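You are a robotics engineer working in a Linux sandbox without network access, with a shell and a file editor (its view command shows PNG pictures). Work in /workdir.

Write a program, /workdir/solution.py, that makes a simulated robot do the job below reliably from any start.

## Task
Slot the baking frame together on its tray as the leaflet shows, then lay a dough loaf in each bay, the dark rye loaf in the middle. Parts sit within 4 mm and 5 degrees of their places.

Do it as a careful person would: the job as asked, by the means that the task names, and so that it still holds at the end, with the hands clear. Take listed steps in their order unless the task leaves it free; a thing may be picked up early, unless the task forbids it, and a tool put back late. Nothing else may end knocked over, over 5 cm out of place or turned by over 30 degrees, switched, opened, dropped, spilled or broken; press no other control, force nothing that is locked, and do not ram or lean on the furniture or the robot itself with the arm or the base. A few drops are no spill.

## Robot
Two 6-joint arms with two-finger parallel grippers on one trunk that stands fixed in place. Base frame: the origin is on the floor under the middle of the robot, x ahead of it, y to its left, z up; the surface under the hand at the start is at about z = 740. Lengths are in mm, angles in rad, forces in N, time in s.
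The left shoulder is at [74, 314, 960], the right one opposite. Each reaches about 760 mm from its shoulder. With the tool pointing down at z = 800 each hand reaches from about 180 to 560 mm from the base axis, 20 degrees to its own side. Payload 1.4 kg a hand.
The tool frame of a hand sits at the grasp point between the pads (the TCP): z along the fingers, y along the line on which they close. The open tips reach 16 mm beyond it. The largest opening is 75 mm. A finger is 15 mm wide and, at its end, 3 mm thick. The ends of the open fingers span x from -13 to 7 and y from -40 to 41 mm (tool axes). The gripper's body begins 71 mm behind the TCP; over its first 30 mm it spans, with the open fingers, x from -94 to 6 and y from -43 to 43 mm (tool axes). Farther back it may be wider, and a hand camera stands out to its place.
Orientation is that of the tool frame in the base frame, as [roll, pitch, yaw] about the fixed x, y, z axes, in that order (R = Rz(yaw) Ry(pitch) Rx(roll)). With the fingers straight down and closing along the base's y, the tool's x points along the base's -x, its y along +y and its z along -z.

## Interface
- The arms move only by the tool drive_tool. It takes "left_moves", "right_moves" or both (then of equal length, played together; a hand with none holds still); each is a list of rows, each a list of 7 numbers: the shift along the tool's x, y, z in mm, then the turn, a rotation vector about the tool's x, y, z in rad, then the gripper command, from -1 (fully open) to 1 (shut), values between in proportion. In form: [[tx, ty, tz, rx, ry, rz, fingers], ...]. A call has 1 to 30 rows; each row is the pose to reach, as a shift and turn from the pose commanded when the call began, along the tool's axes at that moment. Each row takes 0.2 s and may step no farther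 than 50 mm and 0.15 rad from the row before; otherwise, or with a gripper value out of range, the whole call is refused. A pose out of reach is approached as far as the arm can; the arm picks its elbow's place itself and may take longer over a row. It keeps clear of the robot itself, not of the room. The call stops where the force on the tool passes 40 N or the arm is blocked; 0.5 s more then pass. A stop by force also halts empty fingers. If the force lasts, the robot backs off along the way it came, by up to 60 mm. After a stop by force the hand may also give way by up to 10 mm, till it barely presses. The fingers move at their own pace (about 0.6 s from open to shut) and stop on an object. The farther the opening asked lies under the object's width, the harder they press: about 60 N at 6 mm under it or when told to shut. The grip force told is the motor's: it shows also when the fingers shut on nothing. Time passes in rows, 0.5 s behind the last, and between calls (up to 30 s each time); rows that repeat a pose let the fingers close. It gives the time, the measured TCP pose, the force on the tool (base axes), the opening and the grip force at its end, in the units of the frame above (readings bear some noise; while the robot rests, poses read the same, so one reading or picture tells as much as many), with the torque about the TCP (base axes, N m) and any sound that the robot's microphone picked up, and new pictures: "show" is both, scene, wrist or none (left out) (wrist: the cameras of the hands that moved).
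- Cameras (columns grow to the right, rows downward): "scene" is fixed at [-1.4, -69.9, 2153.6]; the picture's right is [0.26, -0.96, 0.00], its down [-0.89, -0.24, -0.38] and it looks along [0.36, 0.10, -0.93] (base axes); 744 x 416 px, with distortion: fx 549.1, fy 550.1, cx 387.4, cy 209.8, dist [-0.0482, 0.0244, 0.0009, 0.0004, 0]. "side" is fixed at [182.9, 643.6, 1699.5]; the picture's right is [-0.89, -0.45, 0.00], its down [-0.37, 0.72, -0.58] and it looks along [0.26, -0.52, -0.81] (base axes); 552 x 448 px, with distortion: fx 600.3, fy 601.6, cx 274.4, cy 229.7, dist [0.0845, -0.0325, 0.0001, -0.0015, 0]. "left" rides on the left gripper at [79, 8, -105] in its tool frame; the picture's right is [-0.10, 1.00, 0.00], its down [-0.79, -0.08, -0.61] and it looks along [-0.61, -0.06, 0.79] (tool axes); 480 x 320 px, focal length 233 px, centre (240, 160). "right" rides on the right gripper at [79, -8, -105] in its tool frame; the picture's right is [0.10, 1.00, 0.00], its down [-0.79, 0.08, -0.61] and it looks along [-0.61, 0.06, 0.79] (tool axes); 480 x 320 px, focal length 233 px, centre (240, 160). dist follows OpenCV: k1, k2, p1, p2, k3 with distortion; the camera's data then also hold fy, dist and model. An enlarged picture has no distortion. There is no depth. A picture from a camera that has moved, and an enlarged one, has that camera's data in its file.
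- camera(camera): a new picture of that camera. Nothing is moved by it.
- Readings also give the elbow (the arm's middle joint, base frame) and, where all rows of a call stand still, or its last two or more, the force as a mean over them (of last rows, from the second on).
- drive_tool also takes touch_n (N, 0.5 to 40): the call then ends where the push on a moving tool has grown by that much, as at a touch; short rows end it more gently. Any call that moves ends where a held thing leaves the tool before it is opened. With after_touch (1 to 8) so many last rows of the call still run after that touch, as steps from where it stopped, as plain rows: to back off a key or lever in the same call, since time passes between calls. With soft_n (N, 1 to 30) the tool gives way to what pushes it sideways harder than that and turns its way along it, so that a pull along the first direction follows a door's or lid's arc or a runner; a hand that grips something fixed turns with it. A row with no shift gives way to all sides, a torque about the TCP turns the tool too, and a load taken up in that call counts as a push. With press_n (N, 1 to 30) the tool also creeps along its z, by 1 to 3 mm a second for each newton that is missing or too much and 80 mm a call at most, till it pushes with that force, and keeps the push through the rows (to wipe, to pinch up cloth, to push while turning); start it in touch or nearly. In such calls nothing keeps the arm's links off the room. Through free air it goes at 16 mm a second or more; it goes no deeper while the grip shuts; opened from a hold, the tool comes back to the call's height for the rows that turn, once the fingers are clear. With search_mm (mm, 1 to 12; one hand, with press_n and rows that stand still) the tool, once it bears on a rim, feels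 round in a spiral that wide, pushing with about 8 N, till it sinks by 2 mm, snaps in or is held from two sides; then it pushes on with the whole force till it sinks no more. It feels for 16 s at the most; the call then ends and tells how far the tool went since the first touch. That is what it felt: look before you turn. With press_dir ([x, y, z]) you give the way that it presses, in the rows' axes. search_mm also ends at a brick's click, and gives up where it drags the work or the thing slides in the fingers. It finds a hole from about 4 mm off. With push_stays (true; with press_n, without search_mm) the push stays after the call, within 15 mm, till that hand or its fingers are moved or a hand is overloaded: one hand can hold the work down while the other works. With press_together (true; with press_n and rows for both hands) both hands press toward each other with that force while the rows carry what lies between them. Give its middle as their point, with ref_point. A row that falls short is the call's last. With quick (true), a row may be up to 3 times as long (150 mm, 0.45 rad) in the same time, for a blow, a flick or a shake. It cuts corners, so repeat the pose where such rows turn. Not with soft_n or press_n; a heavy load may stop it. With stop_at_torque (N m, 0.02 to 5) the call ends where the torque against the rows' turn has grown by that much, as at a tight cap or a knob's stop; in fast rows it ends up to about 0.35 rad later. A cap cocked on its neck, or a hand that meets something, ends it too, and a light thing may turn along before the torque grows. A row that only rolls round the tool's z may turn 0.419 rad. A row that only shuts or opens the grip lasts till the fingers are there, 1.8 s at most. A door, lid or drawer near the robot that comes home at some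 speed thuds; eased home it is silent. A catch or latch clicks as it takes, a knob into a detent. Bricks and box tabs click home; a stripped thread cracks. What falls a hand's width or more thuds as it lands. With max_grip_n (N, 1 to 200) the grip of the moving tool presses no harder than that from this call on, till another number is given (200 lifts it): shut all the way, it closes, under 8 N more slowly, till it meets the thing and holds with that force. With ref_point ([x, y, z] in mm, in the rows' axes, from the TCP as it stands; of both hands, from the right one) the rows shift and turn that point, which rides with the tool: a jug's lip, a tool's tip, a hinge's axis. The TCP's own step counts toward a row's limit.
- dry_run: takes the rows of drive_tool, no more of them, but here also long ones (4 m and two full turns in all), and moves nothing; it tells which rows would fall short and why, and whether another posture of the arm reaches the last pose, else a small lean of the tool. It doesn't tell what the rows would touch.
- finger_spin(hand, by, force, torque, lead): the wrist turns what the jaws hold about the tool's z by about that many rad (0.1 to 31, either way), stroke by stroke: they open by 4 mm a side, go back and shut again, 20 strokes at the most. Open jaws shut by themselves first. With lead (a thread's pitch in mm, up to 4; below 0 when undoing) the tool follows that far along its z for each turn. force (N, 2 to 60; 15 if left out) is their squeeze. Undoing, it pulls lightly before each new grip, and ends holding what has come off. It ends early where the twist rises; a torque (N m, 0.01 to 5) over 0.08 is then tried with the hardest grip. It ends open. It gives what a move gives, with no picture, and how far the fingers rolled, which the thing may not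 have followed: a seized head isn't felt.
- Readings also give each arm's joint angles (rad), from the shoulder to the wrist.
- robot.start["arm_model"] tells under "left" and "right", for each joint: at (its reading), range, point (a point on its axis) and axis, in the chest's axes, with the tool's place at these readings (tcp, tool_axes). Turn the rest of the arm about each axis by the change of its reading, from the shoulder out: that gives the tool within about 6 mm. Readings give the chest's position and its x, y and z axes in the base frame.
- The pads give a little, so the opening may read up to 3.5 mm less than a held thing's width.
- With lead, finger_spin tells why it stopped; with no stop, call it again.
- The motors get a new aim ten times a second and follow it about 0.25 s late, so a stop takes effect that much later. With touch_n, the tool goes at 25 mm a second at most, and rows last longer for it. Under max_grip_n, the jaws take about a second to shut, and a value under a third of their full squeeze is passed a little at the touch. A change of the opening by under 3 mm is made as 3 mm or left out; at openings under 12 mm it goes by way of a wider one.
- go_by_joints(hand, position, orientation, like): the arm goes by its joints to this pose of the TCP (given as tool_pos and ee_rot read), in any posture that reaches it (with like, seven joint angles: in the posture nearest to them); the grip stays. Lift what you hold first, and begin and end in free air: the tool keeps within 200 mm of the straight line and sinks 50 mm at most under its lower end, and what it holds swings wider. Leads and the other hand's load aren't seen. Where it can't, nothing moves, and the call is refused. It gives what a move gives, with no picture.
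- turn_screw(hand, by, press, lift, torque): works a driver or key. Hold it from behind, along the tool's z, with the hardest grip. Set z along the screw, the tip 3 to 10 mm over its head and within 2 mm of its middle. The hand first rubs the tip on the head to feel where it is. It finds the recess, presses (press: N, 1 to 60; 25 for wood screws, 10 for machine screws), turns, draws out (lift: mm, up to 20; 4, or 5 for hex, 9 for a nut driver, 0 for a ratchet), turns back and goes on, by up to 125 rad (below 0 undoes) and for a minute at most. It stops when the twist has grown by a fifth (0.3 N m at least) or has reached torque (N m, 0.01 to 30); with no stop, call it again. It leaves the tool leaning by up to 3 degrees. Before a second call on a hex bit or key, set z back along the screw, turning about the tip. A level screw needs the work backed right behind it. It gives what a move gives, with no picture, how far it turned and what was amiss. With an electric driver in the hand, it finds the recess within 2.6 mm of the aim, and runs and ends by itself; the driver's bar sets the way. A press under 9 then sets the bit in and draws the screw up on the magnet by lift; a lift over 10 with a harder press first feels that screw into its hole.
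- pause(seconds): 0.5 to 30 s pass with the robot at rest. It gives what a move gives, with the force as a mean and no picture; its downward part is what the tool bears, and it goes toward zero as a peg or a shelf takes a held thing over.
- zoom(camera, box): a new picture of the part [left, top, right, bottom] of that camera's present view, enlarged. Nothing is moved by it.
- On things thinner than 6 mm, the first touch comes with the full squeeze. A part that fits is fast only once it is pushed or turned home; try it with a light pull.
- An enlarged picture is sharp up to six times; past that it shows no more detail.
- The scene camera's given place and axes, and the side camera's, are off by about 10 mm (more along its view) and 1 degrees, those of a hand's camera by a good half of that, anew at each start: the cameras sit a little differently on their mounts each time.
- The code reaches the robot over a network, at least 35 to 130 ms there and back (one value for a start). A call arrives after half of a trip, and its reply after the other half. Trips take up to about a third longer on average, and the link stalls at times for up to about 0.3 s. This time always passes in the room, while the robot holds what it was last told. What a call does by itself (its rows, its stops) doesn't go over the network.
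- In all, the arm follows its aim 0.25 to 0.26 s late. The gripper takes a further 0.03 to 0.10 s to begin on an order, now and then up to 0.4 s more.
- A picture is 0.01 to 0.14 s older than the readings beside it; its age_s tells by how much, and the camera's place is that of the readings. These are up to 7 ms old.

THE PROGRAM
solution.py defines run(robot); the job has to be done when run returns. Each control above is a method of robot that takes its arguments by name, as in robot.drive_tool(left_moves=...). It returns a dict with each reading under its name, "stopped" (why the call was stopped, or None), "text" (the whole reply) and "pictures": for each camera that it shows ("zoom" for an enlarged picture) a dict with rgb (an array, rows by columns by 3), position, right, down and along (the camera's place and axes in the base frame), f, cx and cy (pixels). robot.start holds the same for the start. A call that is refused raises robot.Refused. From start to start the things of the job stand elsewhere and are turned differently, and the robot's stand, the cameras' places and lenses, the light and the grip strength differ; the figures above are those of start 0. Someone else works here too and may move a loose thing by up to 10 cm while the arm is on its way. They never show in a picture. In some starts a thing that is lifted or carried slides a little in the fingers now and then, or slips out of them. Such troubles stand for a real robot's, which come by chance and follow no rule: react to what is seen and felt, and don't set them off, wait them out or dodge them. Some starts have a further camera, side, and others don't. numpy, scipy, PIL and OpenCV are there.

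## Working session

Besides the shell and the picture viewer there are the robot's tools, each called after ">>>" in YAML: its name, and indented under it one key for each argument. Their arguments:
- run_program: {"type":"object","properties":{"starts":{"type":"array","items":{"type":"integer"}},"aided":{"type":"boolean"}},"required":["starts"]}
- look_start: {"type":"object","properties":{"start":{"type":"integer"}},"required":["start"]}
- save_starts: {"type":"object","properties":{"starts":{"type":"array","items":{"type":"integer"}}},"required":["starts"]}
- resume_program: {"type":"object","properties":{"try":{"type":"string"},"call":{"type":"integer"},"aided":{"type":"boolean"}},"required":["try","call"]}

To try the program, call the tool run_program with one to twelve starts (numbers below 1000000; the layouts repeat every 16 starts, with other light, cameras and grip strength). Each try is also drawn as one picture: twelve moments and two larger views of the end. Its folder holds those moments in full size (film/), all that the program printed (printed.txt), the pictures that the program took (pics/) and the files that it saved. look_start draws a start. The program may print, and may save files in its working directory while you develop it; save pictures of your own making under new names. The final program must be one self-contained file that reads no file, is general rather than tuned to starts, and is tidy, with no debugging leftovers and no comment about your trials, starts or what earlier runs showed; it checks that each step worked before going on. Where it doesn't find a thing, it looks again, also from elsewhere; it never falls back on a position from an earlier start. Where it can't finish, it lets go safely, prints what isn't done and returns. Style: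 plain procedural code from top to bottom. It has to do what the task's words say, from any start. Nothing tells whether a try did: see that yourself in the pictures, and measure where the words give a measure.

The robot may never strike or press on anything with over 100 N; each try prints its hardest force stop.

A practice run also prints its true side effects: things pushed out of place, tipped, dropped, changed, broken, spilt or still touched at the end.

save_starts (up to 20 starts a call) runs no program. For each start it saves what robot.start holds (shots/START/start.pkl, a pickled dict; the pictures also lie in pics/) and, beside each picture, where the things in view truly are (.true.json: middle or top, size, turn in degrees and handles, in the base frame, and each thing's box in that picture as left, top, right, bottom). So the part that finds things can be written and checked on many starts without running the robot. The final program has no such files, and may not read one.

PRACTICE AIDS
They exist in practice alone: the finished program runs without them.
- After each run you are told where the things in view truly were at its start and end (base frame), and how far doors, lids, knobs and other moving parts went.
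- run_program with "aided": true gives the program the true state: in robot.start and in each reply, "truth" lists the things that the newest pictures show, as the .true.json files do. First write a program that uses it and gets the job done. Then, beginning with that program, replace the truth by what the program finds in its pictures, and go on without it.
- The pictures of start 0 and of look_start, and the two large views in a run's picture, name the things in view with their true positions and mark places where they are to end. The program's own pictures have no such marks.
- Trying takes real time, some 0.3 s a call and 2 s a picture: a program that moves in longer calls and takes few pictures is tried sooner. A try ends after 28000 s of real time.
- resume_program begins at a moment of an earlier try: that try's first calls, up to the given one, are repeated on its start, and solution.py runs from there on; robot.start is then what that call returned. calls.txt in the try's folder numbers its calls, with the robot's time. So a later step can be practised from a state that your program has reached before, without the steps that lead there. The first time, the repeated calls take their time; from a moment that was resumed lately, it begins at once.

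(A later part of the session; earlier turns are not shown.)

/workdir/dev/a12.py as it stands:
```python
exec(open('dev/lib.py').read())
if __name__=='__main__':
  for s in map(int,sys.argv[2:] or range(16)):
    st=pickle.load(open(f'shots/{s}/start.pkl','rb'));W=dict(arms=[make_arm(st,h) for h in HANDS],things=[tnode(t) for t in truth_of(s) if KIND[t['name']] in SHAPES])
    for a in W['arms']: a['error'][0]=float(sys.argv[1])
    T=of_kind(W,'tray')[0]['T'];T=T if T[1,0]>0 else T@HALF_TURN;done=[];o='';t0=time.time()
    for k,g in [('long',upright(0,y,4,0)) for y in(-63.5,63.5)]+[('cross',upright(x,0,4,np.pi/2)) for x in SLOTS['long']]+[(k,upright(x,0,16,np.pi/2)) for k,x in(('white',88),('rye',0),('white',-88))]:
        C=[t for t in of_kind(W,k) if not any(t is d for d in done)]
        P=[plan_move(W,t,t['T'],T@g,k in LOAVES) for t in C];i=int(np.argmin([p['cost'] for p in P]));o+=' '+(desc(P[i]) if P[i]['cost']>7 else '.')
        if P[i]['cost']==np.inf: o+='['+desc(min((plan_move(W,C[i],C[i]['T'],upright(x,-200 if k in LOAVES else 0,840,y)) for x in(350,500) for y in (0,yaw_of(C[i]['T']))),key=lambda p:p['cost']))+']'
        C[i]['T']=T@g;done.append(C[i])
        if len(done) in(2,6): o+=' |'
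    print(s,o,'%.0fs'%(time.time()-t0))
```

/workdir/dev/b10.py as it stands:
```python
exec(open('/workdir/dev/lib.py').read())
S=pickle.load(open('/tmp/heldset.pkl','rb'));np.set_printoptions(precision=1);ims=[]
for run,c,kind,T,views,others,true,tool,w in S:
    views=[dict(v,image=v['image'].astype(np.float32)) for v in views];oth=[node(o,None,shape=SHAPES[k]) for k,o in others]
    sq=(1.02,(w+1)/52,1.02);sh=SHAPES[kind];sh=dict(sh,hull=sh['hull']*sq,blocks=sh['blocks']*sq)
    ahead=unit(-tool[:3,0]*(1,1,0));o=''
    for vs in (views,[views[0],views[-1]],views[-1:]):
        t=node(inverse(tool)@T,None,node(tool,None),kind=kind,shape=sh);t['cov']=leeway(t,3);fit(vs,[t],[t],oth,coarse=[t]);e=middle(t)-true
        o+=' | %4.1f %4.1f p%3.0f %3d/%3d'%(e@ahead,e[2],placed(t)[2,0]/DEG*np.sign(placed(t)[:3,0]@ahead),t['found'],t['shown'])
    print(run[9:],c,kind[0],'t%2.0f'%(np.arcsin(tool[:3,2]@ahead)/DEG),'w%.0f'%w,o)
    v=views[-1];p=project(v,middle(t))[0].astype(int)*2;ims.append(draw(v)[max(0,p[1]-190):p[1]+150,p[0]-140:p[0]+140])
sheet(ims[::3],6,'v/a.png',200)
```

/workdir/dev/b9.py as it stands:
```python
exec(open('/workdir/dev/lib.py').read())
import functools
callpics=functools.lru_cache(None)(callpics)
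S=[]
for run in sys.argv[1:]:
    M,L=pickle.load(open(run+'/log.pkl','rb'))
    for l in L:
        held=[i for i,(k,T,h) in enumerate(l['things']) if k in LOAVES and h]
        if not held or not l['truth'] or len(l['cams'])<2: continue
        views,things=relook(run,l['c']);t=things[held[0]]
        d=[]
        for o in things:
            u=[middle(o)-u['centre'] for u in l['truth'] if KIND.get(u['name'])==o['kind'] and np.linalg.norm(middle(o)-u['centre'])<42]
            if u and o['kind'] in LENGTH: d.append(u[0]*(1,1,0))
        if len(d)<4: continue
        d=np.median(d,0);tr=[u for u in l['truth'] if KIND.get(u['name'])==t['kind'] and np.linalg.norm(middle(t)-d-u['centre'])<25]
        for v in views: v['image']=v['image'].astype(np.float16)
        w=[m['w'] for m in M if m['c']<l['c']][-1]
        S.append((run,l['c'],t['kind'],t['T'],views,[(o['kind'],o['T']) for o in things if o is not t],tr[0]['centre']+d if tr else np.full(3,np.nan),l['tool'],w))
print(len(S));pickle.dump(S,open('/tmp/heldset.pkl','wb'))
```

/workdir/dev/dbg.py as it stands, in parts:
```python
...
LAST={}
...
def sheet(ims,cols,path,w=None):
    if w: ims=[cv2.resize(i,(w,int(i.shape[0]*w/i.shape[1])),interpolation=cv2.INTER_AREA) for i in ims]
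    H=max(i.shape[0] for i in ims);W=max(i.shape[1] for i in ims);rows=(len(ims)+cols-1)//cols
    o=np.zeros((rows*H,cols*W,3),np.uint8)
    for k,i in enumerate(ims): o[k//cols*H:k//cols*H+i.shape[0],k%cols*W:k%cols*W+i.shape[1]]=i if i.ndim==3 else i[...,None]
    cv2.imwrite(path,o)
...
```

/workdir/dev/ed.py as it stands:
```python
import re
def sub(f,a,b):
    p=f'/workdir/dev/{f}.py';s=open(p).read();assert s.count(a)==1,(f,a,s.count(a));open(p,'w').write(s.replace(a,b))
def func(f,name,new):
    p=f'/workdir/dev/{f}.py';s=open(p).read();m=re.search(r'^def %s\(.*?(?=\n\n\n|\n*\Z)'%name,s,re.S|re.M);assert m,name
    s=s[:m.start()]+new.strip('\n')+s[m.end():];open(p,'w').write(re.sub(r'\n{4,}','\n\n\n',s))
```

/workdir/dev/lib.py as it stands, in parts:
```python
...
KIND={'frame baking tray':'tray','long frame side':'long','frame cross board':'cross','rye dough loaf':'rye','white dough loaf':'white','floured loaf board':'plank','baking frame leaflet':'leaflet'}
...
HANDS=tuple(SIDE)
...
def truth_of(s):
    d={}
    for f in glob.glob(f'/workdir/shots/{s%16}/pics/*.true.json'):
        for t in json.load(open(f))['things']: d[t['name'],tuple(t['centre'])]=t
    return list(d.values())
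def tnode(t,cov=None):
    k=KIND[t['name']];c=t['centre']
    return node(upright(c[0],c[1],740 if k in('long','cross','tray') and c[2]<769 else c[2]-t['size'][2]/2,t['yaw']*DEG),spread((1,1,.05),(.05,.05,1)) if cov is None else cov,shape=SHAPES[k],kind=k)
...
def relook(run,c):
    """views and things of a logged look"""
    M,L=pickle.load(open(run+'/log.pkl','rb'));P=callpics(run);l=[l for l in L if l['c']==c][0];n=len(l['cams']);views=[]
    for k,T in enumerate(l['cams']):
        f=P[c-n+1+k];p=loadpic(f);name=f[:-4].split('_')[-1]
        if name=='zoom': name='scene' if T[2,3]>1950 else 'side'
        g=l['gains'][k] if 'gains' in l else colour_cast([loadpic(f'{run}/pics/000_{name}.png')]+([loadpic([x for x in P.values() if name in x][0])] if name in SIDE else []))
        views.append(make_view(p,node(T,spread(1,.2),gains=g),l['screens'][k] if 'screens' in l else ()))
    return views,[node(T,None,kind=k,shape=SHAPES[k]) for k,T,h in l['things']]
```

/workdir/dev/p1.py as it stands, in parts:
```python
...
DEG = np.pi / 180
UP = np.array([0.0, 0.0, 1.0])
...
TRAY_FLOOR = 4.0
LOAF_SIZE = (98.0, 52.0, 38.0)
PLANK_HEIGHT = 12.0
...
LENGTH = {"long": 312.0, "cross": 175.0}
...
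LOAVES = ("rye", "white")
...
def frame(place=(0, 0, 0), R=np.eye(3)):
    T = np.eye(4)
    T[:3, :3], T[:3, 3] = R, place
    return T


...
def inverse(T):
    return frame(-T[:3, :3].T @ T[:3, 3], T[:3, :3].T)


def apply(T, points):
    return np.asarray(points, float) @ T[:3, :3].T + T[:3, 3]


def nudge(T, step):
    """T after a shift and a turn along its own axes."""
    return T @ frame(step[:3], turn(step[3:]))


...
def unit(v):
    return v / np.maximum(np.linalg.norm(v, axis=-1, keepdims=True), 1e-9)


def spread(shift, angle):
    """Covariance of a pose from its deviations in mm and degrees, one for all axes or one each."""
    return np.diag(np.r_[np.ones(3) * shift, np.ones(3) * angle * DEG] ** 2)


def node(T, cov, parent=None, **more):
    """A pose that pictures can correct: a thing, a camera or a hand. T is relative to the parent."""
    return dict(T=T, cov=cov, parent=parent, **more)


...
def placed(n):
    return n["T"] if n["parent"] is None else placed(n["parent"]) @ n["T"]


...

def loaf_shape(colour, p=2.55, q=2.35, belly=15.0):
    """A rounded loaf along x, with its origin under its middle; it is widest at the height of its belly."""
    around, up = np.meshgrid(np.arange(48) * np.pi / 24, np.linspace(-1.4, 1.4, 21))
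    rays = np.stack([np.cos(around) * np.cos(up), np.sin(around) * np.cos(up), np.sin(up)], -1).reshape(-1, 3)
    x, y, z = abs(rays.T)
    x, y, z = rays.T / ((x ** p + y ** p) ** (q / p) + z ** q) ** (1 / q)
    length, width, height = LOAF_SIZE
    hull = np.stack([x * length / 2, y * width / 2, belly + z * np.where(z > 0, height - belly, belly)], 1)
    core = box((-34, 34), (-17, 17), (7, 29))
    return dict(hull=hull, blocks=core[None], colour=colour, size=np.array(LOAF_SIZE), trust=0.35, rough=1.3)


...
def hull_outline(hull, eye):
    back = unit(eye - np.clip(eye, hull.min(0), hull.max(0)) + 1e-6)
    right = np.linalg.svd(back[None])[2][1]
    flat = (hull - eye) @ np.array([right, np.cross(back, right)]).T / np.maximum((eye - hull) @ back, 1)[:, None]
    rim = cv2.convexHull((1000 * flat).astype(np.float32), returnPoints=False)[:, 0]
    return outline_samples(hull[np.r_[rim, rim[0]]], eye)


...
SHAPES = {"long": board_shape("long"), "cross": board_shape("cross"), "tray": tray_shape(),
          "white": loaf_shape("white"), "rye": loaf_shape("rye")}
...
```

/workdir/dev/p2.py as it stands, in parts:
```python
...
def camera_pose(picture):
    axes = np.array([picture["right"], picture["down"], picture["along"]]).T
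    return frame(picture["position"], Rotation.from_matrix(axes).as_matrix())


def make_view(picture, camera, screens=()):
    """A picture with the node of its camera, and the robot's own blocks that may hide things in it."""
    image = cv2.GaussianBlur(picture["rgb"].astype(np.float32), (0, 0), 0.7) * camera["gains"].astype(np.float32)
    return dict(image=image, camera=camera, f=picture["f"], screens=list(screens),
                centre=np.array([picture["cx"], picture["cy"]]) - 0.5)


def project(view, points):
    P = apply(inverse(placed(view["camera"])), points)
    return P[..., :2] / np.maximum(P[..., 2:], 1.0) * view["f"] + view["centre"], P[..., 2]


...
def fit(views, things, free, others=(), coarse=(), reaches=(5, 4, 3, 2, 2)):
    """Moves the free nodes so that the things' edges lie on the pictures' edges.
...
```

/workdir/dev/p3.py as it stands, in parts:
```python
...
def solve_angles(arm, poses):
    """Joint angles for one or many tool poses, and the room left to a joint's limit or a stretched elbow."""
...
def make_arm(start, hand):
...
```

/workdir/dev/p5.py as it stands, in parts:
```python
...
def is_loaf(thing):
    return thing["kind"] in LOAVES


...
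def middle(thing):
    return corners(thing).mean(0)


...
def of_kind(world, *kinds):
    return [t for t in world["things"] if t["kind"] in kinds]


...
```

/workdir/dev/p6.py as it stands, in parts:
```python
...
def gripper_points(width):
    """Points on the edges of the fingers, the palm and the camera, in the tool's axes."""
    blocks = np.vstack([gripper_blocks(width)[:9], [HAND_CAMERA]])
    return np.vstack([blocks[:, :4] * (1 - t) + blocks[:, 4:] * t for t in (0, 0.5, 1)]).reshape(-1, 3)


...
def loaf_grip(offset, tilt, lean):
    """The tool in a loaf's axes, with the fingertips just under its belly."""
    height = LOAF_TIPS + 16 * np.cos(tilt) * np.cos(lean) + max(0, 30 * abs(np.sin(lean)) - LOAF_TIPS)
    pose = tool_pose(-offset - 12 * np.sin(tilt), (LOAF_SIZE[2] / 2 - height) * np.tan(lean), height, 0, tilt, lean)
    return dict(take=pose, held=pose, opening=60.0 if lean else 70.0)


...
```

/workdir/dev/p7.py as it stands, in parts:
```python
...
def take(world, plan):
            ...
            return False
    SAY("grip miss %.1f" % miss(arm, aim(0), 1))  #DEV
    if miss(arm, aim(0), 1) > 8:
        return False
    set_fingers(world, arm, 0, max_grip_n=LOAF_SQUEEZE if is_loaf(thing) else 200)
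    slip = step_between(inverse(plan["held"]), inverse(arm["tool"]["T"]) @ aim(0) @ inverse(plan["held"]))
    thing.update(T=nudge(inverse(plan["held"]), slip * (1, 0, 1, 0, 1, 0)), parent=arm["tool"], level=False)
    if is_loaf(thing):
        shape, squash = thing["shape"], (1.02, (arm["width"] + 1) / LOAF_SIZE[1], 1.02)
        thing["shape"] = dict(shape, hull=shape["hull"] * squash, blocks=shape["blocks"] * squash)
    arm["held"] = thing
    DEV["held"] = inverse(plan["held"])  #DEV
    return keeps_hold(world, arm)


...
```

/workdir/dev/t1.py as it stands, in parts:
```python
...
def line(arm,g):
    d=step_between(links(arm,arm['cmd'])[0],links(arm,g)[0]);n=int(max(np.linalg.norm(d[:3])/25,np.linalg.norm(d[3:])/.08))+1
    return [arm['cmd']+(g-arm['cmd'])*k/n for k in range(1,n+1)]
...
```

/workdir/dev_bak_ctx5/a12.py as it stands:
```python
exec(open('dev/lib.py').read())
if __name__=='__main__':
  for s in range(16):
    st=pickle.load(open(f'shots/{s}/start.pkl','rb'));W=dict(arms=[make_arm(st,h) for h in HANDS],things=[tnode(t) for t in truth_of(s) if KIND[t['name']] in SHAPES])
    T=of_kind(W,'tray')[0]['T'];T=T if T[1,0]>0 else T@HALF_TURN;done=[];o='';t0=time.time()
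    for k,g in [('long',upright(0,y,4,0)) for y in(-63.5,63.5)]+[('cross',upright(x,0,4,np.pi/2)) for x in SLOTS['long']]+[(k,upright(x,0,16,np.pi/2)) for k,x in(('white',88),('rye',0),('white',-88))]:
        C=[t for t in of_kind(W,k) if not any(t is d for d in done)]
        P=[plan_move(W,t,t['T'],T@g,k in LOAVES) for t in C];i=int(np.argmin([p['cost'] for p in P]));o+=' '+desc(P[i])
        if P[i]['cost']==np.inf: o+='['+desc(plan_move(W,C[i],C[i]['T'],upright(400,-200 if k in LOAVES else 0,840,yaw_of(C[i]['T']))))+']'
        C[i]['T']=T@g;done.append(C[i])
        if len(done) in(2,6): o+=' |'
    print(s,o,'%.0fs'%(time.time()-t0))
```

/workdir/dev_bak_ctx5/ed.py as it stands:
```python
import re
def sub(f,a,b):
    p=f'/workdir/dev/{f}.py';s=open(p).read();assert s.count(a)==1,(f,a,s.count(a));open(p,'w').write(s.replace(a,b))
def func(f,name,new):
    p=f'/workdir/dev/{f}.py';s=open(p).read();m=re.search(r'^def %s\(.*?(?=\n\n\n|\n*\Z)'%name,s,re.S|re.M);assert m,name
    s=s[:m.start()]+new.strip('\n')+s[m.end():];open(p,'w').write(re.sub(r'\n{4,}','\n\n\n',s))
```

```bash
cd /workdir && for e in -8 0 8; do python dev/a12.py $e 11; done; python - <<'EOF'
exec(open('/workdir/dev/lib.py').read())
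for s in range(16): print(s,[(t['name'][0],*map(int,t['centre']),int(t['yaw'])%180) for t in truth_of(s) if 'dough' in t['name']])
EOF
python dev/b9.py runs/013_start32 runs/013_start34 runs/013_start44 runs/012_start2 runs/012_start0 runs/012_start11 runs/012_start28 && python dev/b10.py | awk '$4!="t42" && $4!="t41"' | head -40
```

```text
11  . . | . . . . | . X[R9(u-5 t-8 l6)] . 1s
11  . . | . . . . | . X[R34(u12 t16 l-42)] . 1s
11  . . | . . . . | . X[X] . 1s
0 [('r', 386, -242, 771, 97), ('w', 543, -290, 771, 139), ('w', 703, -278, 759, 150)]
1 [('r', 285, -390, 765, 112), ('w', 482, -369, 771, 60), ('w', 626, -378, 765, 159)]
2 [('r', 411, -290, 771, 58), ('w', 530, -312, 771, 88), ('w', 712, -313, 759, 133)]
3 [('r', 297, -505, 767, 124), ('w', 416, -407, 771, 71), ('w', 594, -387, 768, 146)]
4 [('r', 249, -459, 766, 13), ('w', 354, -340, 771, 95), ('w', 466, -346, 771, 139)]
5 [('r', 273, -378, 771, 112), ('w', 367, -387, 771, 120), ('w', 538, -321, 771, 61)]
6 [('r', 354, -498, 771, 105), ('w', 469, -427, 771, 103), ('w', 635, -387, 759, 104)]
7 [('r', 313, -433, 765, 57), ('w', 486, -382, 771, 85), ('w', 582, -447, 771, 101)]
8 [('r', 258, -139, 759, 81), ('w', 470, -231, 771, 62), ('w', 576, -321, 771, 127)]
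9 [('r', 433, -232, 771, 54), ('w', 661, -195, 771, 7), ('w', 680, -320, 771, 17)]
10 [('r', 286, -309, 771, 141), ('w', 419, -330, 771, 13), ('w', 482, -445, 771, 102)]
11 [('r', 162, -447, 759, 2), ('w', 309, -290, 766, 6), ('w', 447, -437, 771, 55)]
12 [('r', 392, -478, 765, 100), ('w', 456, -341, 771, 103), ('w', 694, -362, 767, 73)]
13 [('r', 259, -450, 766, 169), ('w', 222, -350, 759, 93), ('w', 526, -433, 771, 142)]
14 [('r', 369, -354, 771, 107), ('w', 454, -293, 771, 84), ('w', 615, -287, 766, 49)]
15 [('r', 314, -384, 759, 88), ('w', 577, -395, 771, 114), ('w', 691, -371, 759, 166)]
72
start32 325 w t23 w42  | -0.2 -3.2 p -1  76/ 83 | -0.8 -1.8 p  0  33/ 35 | -0.8 -1.8 p  0  33/ 35
start32 332 w t25 w42  |  1.2 -4.4 p -1  69/ 82 |  0.5 -2.3 p  1  32/ 37 |  0.5 -2.3 p  1  32/ 37
start32 336 w t25 w42  |  0.7 -4.2 p -1  72/ 83 | -0.0 -1.9 p  1  35/ 39 | -0.0 -1.9 p  1  35/ 39
start32 343 w t26 w42  |  1.0 -1.4 p -1  31/ 37 |  1.2 -1.6 p  1  17/ 17 |  1.2 -1.6 p  1  17/ 17
start32 364 r t17 w45  |  0.7 -3.5 p -1  93/103 |  1.0 -2.9 p  0  56/ 56 |  1.1 -3.1 p  0  42/ 44
start32 371 r t16 w45  |  5.7 -6.7 p  3  77/101 |  1.9 -3.3 p -0  56/ 58 |  1.9 -3.3 p -0  44/ 46
start32 378 r t16 w45  |  1.1 -1.5 p -0  53/ 57 |  2.1 -1.7 p -0  36/ 38 |  1.1 -1.7 p  0  27/ 29
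start32 426 w t43 w46  | -0.9 -2.8 p -3 113/118 | -1.6 -1.2 p  1  59/ 64 | -2.2 -1.3 p  0  33/ 38
start32 430 w t46 w46  | -0.4 -2.8 p  1 119/134 | -0.8 -1.7 p  5  69/ 73 | -1.0 -1.8 p  5  38/ 40
start32 456 w t23 w45  |  0.4 -3.8 p  1  75/ 93 |  0.6 -3.1 p  2  46/ 54 |  0.7 -3.3 p  1  44/ 49
start32 461 w t22 w45  |  0.5 -3.1 p  0  79/ 94 |  1.2 -2.0 p  1  44/ 51 |  1.2 -2.0 p  1  44/ 51
start32 465 w t23 w45  |  0.8 -3.9 p  0  77/ 96 |  1.5 -2.8 p  2  44/ 51 |  1.5 -3.0 p  2  42/ 48
start32 470 w t22 w45  |  1.1 -0.7 p  1  45/ 47 |  1.7 -1.4 p  2  29/ 29 |  1.8 -1.4 p  2  29/ 29
start34 258 w t22 w45  | -0.5 -2.6 p  1  88/ 92 | -0.9 -2.0 p  1  50/ 54 | -1.3 -1.7 p  1  46/ 49
start34 263 w t20 w45  | -0.8 -2.5 p -1  77/ 88 | -1.3 -1.3 p -0  42/ 49 | -1.3 -1.3 p -0  42/ 49
start34 270 w t20 w45  |  0.2 -0.6 p  0  39/ 47 | -2.9  0.3 p  1  26/ 28 | -2.9  0.3 p  1  26/ 28
start34 312 r t15 w45  |  0.5 -2.6 p  2  88/ 89 |  0.2 -2.4 p  2  50/ 51 |  0.2 -2.4 p  2  50/ 51
start34 318 r t14 w45  | -0.3 -1.9 p  1  89/ 91 | -1.3 -0.7 p -0  50/ 54 | -1.3 -0.7 p -0  50/ 54
start34 322 r t14 w45  | -0.6 -1.8 p  1  86/ 90 | -1.0 -1.0 p  0  51/ 53 | -1.0 -1.0 p  0  51/ 53
start34 327 r t13 w45  | -2.2 -0.9 p  1  41/ 48 | -1.9 -0.8 p  1  33/ 35 | -1.9 -0.8 p  1  33/ 35
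start44 310 w t16 w45  |  3.6 -2.8 p  3  82/ 90 |  3.1 -2.2 p  2  49/ 50 |  3.1 -2.2 p  2  49/ 50
start44 320 w t14 w45  |  3.8 -3.7 p  2  82/ 94 |  2.7 -2.3 p  1  48/ 51 |  2.7 -2.3 p  1  48/ 51
start44 326 w t13 w45  |  1.5 -0.9 p  0  45/ 47 |  2.1 -1.0 p  1  31/ 32 |  2.1 -1.0 p  1  31/ 32
start44 331 w t14 w45  |  1.2 -1.4 p  1  47/ 50 |  1.9 -1.7 p  1  31/ 33 |  1.9 -1.7 p  1  31/ 33
start44 353 r t 0 w45  |  1.9 -5.8 p  1  87/107 |  0.8 -2.5 p  1  60/ 61 |  0.8 -2.5 p  1  53/ 55
start44 359 r t-0 w45  | -0.0 -0.3 p -1  94/109 |  0.2 -1.3 p  0  58/ 62 |  0.0 -1.1 p  0  53/ 56
start44 364 r t-0 w45  | -1.1  0.4 p  0  63/ 73 | -0.8 -1.0 p  2  50/ 56 | -0.7 -1.0 p  2  46/ 49
start2 377 w t31 w46  | -2.7 -4.0 p -4  63/ 81 | -5.5 -5.8 p-10  37/ 43 | -5.5 -5.8 p-10  37/ 43
start2 388 w t35 w46  | -1.6 -2.4 p  1  68/ 84 | -2.2 -2.3 p  1  39/ 49 | -2.2 -2.3 p  1  39/ 49
start2 396 w t36 w46  | -1.7 -1.7 p  1  68/ 83 | -2.5 -1.6 p  0  38/ 48 | -2.5 -1.6 p  0  38/ 48
start2 407 w t35 w46  | -3.6 -1.0 p  3  33/ 45 | -8.6 -6.4 p -4  18/ 22 | -8.6 -6.4 p -4  18/ 22
start2 416 w t35 w46  | -3.2 -1.7 p  3  28/ 44 | -7.8 -6.3 p -4  17/ 22 | -7.8 -6.3 p -4  17/ 22
start2 441 r t15 w45  |  0.2 -2.1 p -1  93/ 97 |  0.5 -2.0 p -1  59/ 59 |  0.5 -2.0 p -1  52/ 52
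start2 452 r t16 w45  | -0.0 -2.0 p  0  97/101 | -0.2 -1.7 p  0  62/ 63 | -0.2 -1.7 p  0  55/ 56
start2 462 r t17 w45  |  0.2 -1.9 p  1  94/ 98 | -0.2 -1.4 p  1  60/ 60 | -0.2 -1.4 p  0  54/ 54
start2 472 r t17 w45  |  0.5 -2.2 p  1  91/ 97 |  0.2 -1.8 p  1  58/ 58 | -0.0 -1.7 p  1  51/ 52
start2 483 r t17 w45  | -0.3 -1.2 p  1  53/ 58 | -0.6 -1.2 p  2  42/ 42 | -0.6 -1.1 p  2  34/ 36
start2 493 r t17 w45  | -0.8 -1.0 p  1  56/ 60 | -1.0 -1.0 p  1  44/ 47 | -0.9 -1.0 p  1  38/ 40
start2 503 r t17 w45  | -0.7 -0.8 p  2  51/ 56 | -1.1 -0.7 p  2  37/ 41 | -1.0 -0.7 p  2  34/ 35
start0 353 w t30 w45  |  1.9 -3.3 p -0  65/ 73 |  1.5 -2.5 p  1  42/ 45 |  1.5 -2.5 p  1  42/ 45
```

```bash
cd /workdir && cat > dev/b11.py <<'EOF'
exec(open('/workdir/dev/lib.py').read())
S=pickle.load(open('/tmp/heldset.pkl','rb'));ims=[]
for run,c,kind,T,views,others,true,tool,w in S:
    if (run[-2:],c) not in (('32',371),('44',310),('44',353),('34',258)): continue
    views=[dict(v,image=v['image'].astype(np.float32)) for v in views];oth=[node(o,None,shape=SHAPES[k]) for k,o in others]
    sq=(1.02,(w+1)/52,1.02);sh=SHAPES[kind];sh=dict(sh,hull=sh['hull']*sq,blocks=sh['blocks']*sq)
    t=node(T,None,kind=kind,shape=sh);t['T']=frame(true-middle(t))@T
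    for v in views:
        p,d=project(v,true);r=int(62*v['f']/d);p=p.astype(int);k=300/(2*r)
        im=cv2.warpAffine(np.clip(v['image'],0,255).astype(np.uint8)[:,:,::-1],np.array([[k,0,150-k*p[0]],[0,k,150-k*p[1]]]),(300,300),flags=cv2.INTER_CUBIC)
        eye=apply(inverse(t['T']),placed(v['camera'])[:3,3])
        for a in project(v,apply(t['T'],hull_outline(sh['hull'],eye)[:,0]))[0]: cv2.circle(im,tuple((((a-p)*k+150)*16).astype(int).tolist()),14,(0,255,0),-1,cv2.LINE_AA,4)
        ims.append(im)
sheet([ims[3*i+j] for j in range(3) for i in range(4)],4,'v/a.png')
EOF
python dev/b11.py
```

```text
(no output)
```

View /workdir/v/a.png

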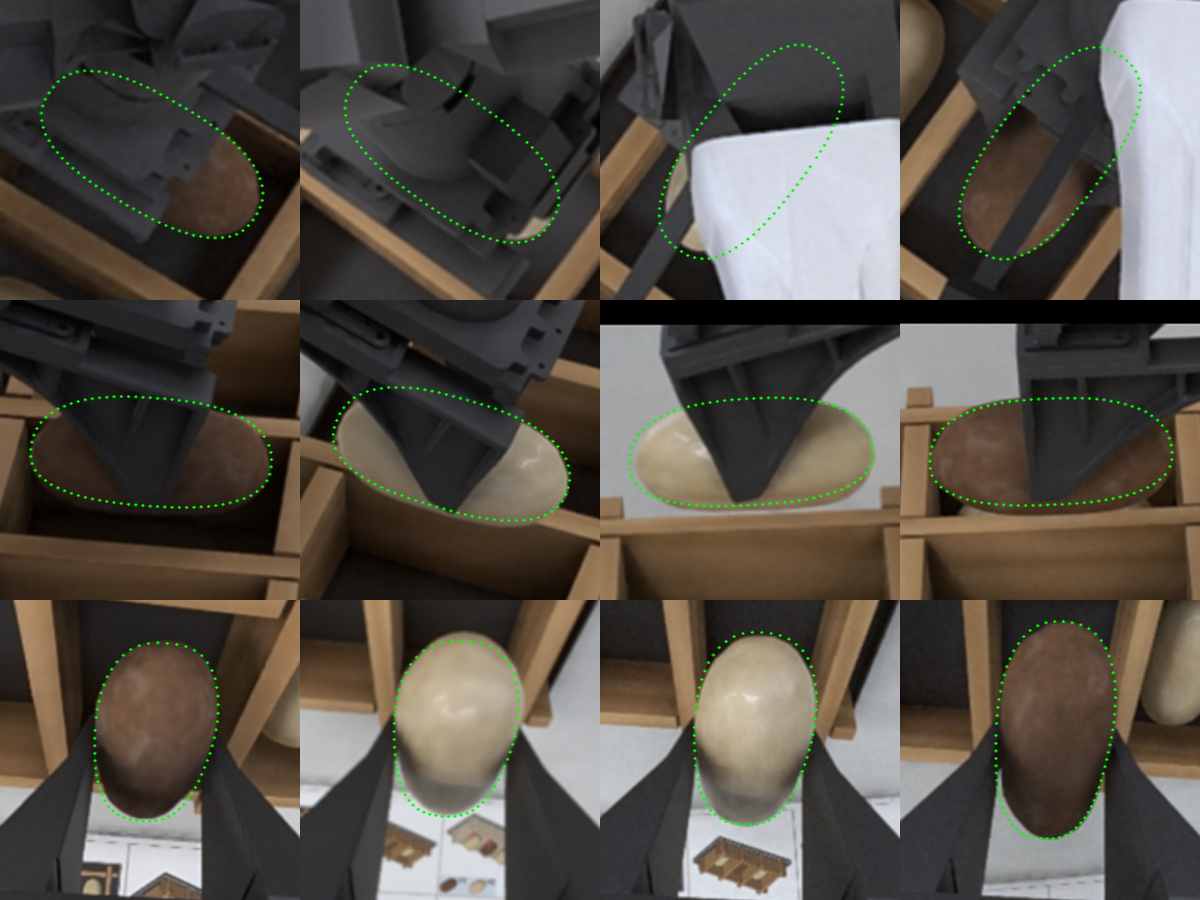

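```bash
cd /workdir && cat > dev/b12.py <<'EOF'
# tangent planes of loaves from logged looks
exec(open('/workdir/dev/lib.py').read())
import functools
callpics=functools.lru_cache(None)(callpics)
S=[]
for run in sys.argv[1:]:
    M,L=pickle.load(open(run+'/log.pkl','rb'))
    for l in L:
        if not l['truth'] or len(l['cams'])<3 or l['tool'] is None: continue
        near=[i for i,(k,T,h) in enumerate(l['things']) if k in LOAVES and np.linalg.norm(T[:2,3]-l['tool'][:2,3])<60]
        if not near: continue
        views,things=relook(run,l['c']);t=things[near[0]];held=l['things'][near[0]][2];oth=[o for o in things if o is not t]
        d=[]
        for o in oth:
            u=[middle(o)-u['centre'] for u in l['truth'] if KIND.get(u['name'])==o['kind'] and np.linalg.norm(middle(o)-u['centre'])<42]
            if u and o['kind'] in LENGTH: d.append(u[0]*(1,1,0))
        tr=[u for u in l['truth'] if KIND.get(u['name'])==t['kind'] and np.linalg.norm(middle(t)-u['centre'])<35]
        if not tr: continue
        over=len(d)>=4 and np.hypot(*(t['T']-[o for o in oth if o['kind']=='tray'][0]['T'])[:2,3])<110
        true=tr[0]['centre']+(np.mean(d,0) if over else np.array([np.nan,np.nan,0]))
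        w=[m['w'] for m in M if m['c']<l['c']][-1]
        if held: sq=(1.02,(w+1)/52,1.02);t['shape']=dict(t['shape'],hull=t['shape']['hull']*sq,blocks=t['shape']['blocks']*sq)
        t['cov']=spread(1.5,(.3 if held else 4,2,2));fit(views,[t],[t],oth);P=[]
        for s,tg,cl in LAST['m']:
            v=s['view'];C=placed(v['camera']);ray=lambda p:np.c_[(p-v['centre'])/v['f'],np.ones(len(p))]@C[:3,:3].T
            n=unit(np.cross(ray(tg),ray(tg+s['normals'][:,::-1]*(1,-1))));n*=np.sign(np.sum(n*ray(tg+s['normals']),1))[:,None]
            k=cl>.5;P.append(np.c_[n,n@C[:3,3],np.full(len(n),[v is x for x in views].index(True))][k])
        if t['found']>.6*t['shown']: S.append(dict(run=run,c=l['c'],kind=t['kind'],T=t['T'],held=held,w=w,true=true,P=np.vstack(P),tool=l['tool']))
print(len(S),sum(s['held'] for s in S));pickle.dump(S,open('/tmp/planes.pkl','wb'))
EOF
python dev/b12.py runs/013_start3[24] runs/013_start44 runs/012_start{0,2,11,28} runs/014*
cat > dev/b13.py <<'EOF'
exec(open('/workdir/dev/lib.py').read())
from scipy.optimize import least_squares
S=pickle.load(open('/tmp/planes.pkl','rb'))
around, up = np.meshgrid(np.arange(48) * np.pi / 24, np.linspace(-1.4, 1.4, 21))
rays = np.stack([np.cos(around) * np.cos(up), np.sin(around) * np.cos(up), np.sin(up)], -1).reshape(-1, 3)
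def hull(L,W,top,belly,bot,p,qt,qb):
    x,y,z=abs(rays.T);q=np.where(rays[:,2]>0,qt,qb);x,y,z=rays.T/((x**p+y**p)**(q/p)+z**q)**(1/q)
    return np.stack([x*L/2,y*W/2,belly+z*np.where(z>0,top-belly,belly-bot)],1)
def one(s,H,a,upd=False):
    if s['held']: H=(H-UP*19)*(a[0],(s['w']+a[1])/52,a[2])+UP*19
    T=s['T'];n=s['P'][:,:3]@T[:3,:3];D=n@H.T;k=D.argmax(1);r=D.max(1)+s['P'][:,:3]@T[:3,3]-s['P'][:,3]
    J=np.c_[n,np.cross(H[k],n)];w=s.get('wt',np.ones(len(r)));pr=1/np.array([9,9,9,.02 if s['held'] else .08,.1,.1])
    x=-np.linalg.solve((J.T*w)@J+np.diag(pr**2),(J.T*w)@r);r=r+J@x
    if upd: s['wt']=1/(1+(r/.8)**2)
    return r*np.sqrt(w),apply(nudge(T,x),UP*19)-s['true']
def res(v):
    H=hull(*v[:8]);o=[one(s,H,v[8:]) for s in S];return np.r_[np.concatenate([r for r,e in o]),[2*e[2] for r,e in o]]
v=np.array([98,52,38,15,0,2.55,2.35,2.35,1.02,1,1.02])
def rep(v):
    H=hull(*v[:8]);o=[one(s,H,v[8:],True) for s in S];E=np.array([e for r,e in o]);h=np.array([s['held'] for s in S])
    print(v.round(3),'rms %.3f'%np.concatenate([r for r,e in o]).std(),'held',np.nanmean(E[h],0),np.nanstd(E[h],0),'rest',np.nanmean(E[~h],0),np.nanstd(E[~h],0))
np.set_printoptions(precision=3);rep(v);rep(v)
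for _ in range(3): v=least_squares(res,v,x_scale=[1,1,1,1,1,.1,.1,.1,.01,1,.01],diff_step=None,max_nfev=8).x;rep(v)
A=S
for k in LOAVES: S=[s for s in A if s['kind']==k];rep(least_squares(res,v,x_scale=[1,1,1,1,1,.1,.1,.1,.01,1,.01],max_nfev=8).x)
EOF
python dev/b13.py
```

```text
180 94
[98.   52.   38.   15.    0.    2.55  2.35  2.35  1.02  1.    1.02] rms 0.684 held [ 0.165  0.142 -1.236] [1.176 0.929 2.514] rest [-1.878  0.038 -0.684] [1.896 0.997 1.664]
[98.   52.   38.   15.    0.    2.55  2.35  2.35  1.02  1.    1.02] rms 0.416 held [ 0.207  0.147 -1.313] [1.218 0.92  2.531] rest [-1.85   0.041 -0.687] [1.88  0.953 1.65 ]
[98.151 52.291 37.522 14.739 -3.649  2.512  2.305  2.437  1.008  0.857  1.006] rms 0.403 held [-0.078  0.146 -0.071] [1.218 0.914 2.373] rest [-1.775  0.027  0.091] [1.867 0.998 1.462]
[98.284 52.406 37.767 14.756 -4.709  2.498  2.294  2.361  1.004  0.819  1.006] rms 0.403 held [-0.182  0.14  -0.008] [1.214 0.917 2.3  ] rest [-1.729  0.031  0.016] [1.857 0.989 1.42 ]
[98.36  52.456 37.836 14.746 -4.952  2.49   2.29   2.342  1.002  0.801  1.011] rms 0.401 held [-0.231  0.14   0.015] [1.211 0.915 2.258] rest [-1.711  0.031 -0.003] [1.85  0.985 1.405]
[98.415 52.283 37.668 14.535 -6.867  2.487  2.32   2.236  1.007  0.979  0.982] rms 0.415 held [-0.383  0.38  -0.046] [1.281 0.907 1.377] rest [-1.656  0.132  0.064] [1.286 0.603 1.877]
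[98.419 52.618 37.874 14.791 -3.76   2.482  2.29   2.38   0.997  0.695  1.039] rms 0.389 held [-0.099 -0.037  0.082] [1.044 0.874 2.742] rest [-1.745 -0.011 -0.056] [2.045 1.105 0.892]
```

```bash
cd /workdir
cat > /tmp/e6.py <<'EOF'
exec(open('/workdir/dev/ed.py').read())
sub('p1','p=2.55, q=2.35, belly=15.0','p=2.5, q=2.3, belly=14.8')
sub('p1','''    hull = np.stack([x * length / 2, y * width / 2, belly + z * np.where(z > 0, height - belly, belly)], 1)''','''    hull = np.stack([x * length / 2, y * width / 2, np.maximum(belly + z * np.where(z > 0, height - belly, 20), 0)], 1)''')
sub('p1','LOAF_SIZE = (98.0, 52.0, 38.0)','LOAF_SIZE = (98.3, 52.4, 37.8)')
sub('p7','(1.02, (arm["width"] + 1) / LOAF_SIZE[1], 1.02)','(1, (arm["width"] + 0.8) / LOAF_SIZE[1], 1)')
EOF
python /tmp/e6.py; python -c "
import cv2
a=cv2.imread('start0/pics/000_side.png');print(a.shape);cv2.imwrite('v/a.png',cv2.resize(a,None,fx=1.7,fy=1.7,interpolation=cv2.INTER_CUBIC))"; python -c "
import json;j=json.load(open('/workdir/shots/0/pics/000_scene.true.json'));print({k:v for k,v in j.items() if k!='things'});print(j['things'][1]);print([t for t in j['things'] if 'rye' in t['name']])"
```

```text
(448, 552, 3)
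{'time_s': 0.0}
{'name': 'long frame side', 'centre': [605.0, 35.0, 767.0], 'size': [312.0, 12.0, 55.0], 'yaw': -92.0, 'tilt': 0, 'foot_top_z': [740.0, 795.0], 'box': [354, 179, 465, 222]}
[{'name': 'rye dough loaf', 'centre': [386.0, -242.0, 771.0], 'size': [98.0, 52.0, 38.0], 'yaw': -83.0, 'tilt': 0, 'foot_top_z': [752.0, 790.0], 'box': [479, 292, 511, 314]}]
```

View /workdir/v/a.png

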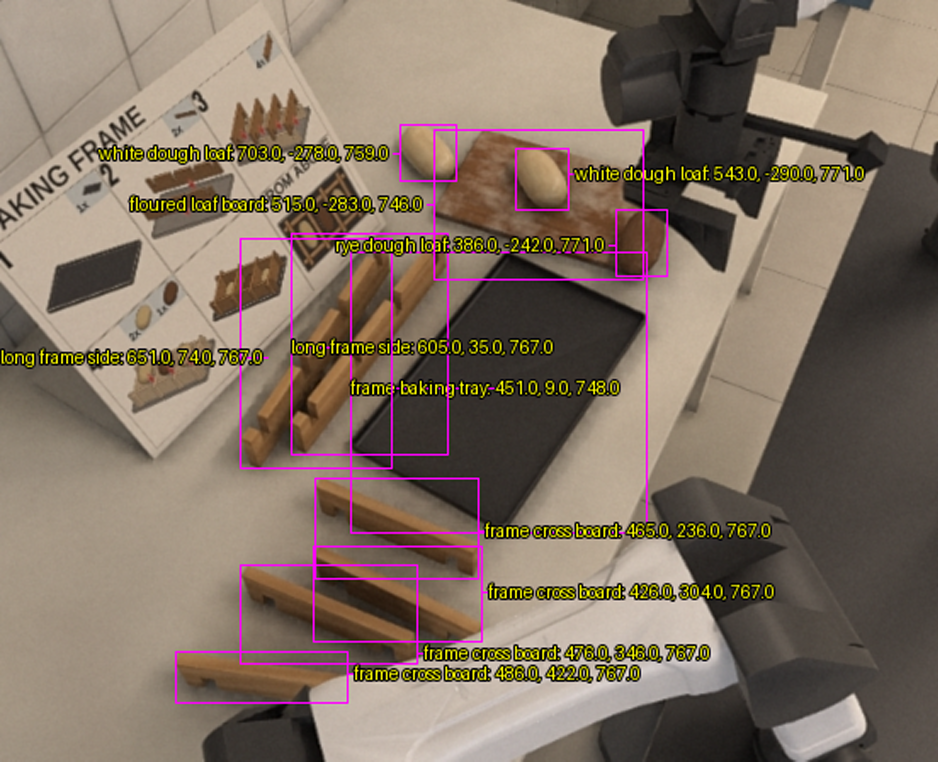

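```bash
cd /workdir && cat > /tmp/t.py <<'EOF'
exec(open('/workdir/dev/lib.py').read())
s=11;st=pickle.load(open(f'shots/{s}/start.pkl','rb'));W=dict(arms=[make_arm(st,h) for h in HANDS],things=[tnode(t) for t in truth_of(s) if KIND[t['name']] in SHAPES])
print(st['chest position'],st['chest axes'][0]);r=of_kind(W,'rye')[0];a=W['arms'][1]
for t in (-24,-16,-8,0,8,16):
  o='t%3d '%t
  for l in (-12,0,6,12,18,24,30,36,42):
    g=loaf_grip(4,t*DEG,l*DEG);P=r['T']@g['take'];q,room=solve_angles(a,P);c=apply(inverse(a['chest'])@P,gripper_points(g['opening']))
    gap=(np.maximum(c[:,0]-160,abs(c[:,1])-420)+np.maximum(0,-187-c[:,2])).min();g2=(np.max([c[:,0]-160,abs(c[:,1])-420,-127-c[:,2]],0)).min()
    o+=' l%d:%.2f/%.0f/%.0f'%(l,room,gap,g2)
  print(o)
ims=[]
for n in ('scene','side'):
  if n in st['pictures']:
    p=st['pictures'][n];v=make_view(p,node(camera_pose(p),None,gains=np.ones(3)))
f=callpics('runs/012_start11');M,L=pickle.load(open('runs/012_start11/log.pkl','rb'));views,things=relook('runs/012_start11',L[0]['c'])
for v in views[1::2]:
    im=np.clip(v['image'],0,255).astype(np.uint8)[:,:,::-1].copy();B=project(v,v['screens'][0])[0].astype(int)
    for i,j in itertools.combinations(range(8),2):
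        if bin(i^j).count('1')==1: cv2.line(im,tuple(B[i].tolist()),tuple(B[j].tolist()),(0,255,0),1)
    ims.append(im)
sheet(ims,2,'v/a.png',600);print([(t['kind'],t['T'][:2,3]) for t in things if is_loaf(t)])
EOF
python /tmp/t.py
```

```text
[0.1, 0.2, 960.0] [1.0, 0.0004, 0.0]
t-24  l-12:0.63/-28/-28 l0:0.73/1/3 l6:0.78/1/16 l12:0.76/1/16 l18:0.68/1/16 l24:0.60/1/17 l30:0.51/-2/17 l36:0.41/-0/16 l42:0.31/3/23
t-16  l-12:0.51/-26/-26 l0:0.62/-3/4 l6:0.68/-3/10 l12:0.75/-3/8 l18:0.77/-2/8 l24:0.68/2/8 l30:0.57/-2/11 l36:0.47/0/16 l42:0.36/3/23
t -8  l-12:0.39/-24/-24 l0:0.52/-6/1 l6:0.59/-6/-0 l12:0.67/-5/0 l18:0.75/-3/2 l24:0.74/2/3 l30:0.63/-1/12 l36:0.52/0/16 l42:0.40/4/22
t  0  l-12:0.28/-22/-22 l0:0.42/-11/-11 l6:0.50/-11/-10 l12:0.59/-10/-10 l18:0.67/-5/-1 l24:0.76/2/3 l30:0.68/-1/12 l36:0.57/0/16 l42:0.45/4/24
t  8  l-12:0.18/-27/-21 l0:0.34/-22/-20 l6:0.43/-19/-10 l12:0.52/-12/-10 l18:0.61/-5/-1 l24:0.71/1/3 l30:0.73/-1/12 l36:0.61/-0/16 l42:0.48/4/24
t 16  l-12:0.09/-40/-17 l0:0.27/-33/-19 l6:0.36/-19/-8 l12:0.46/-12/-11 l18:0.56/-5/-2 l24:0.66/1/3 l30:0.76/-0/11 l36:0.64/-1/17 l42:0.51/3/23
[('white', array([ 450.63, -431.88])), ('white', array([ 312.07, -285.3 ])), ('rye', array([ 160.22, -449.34]))]
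```

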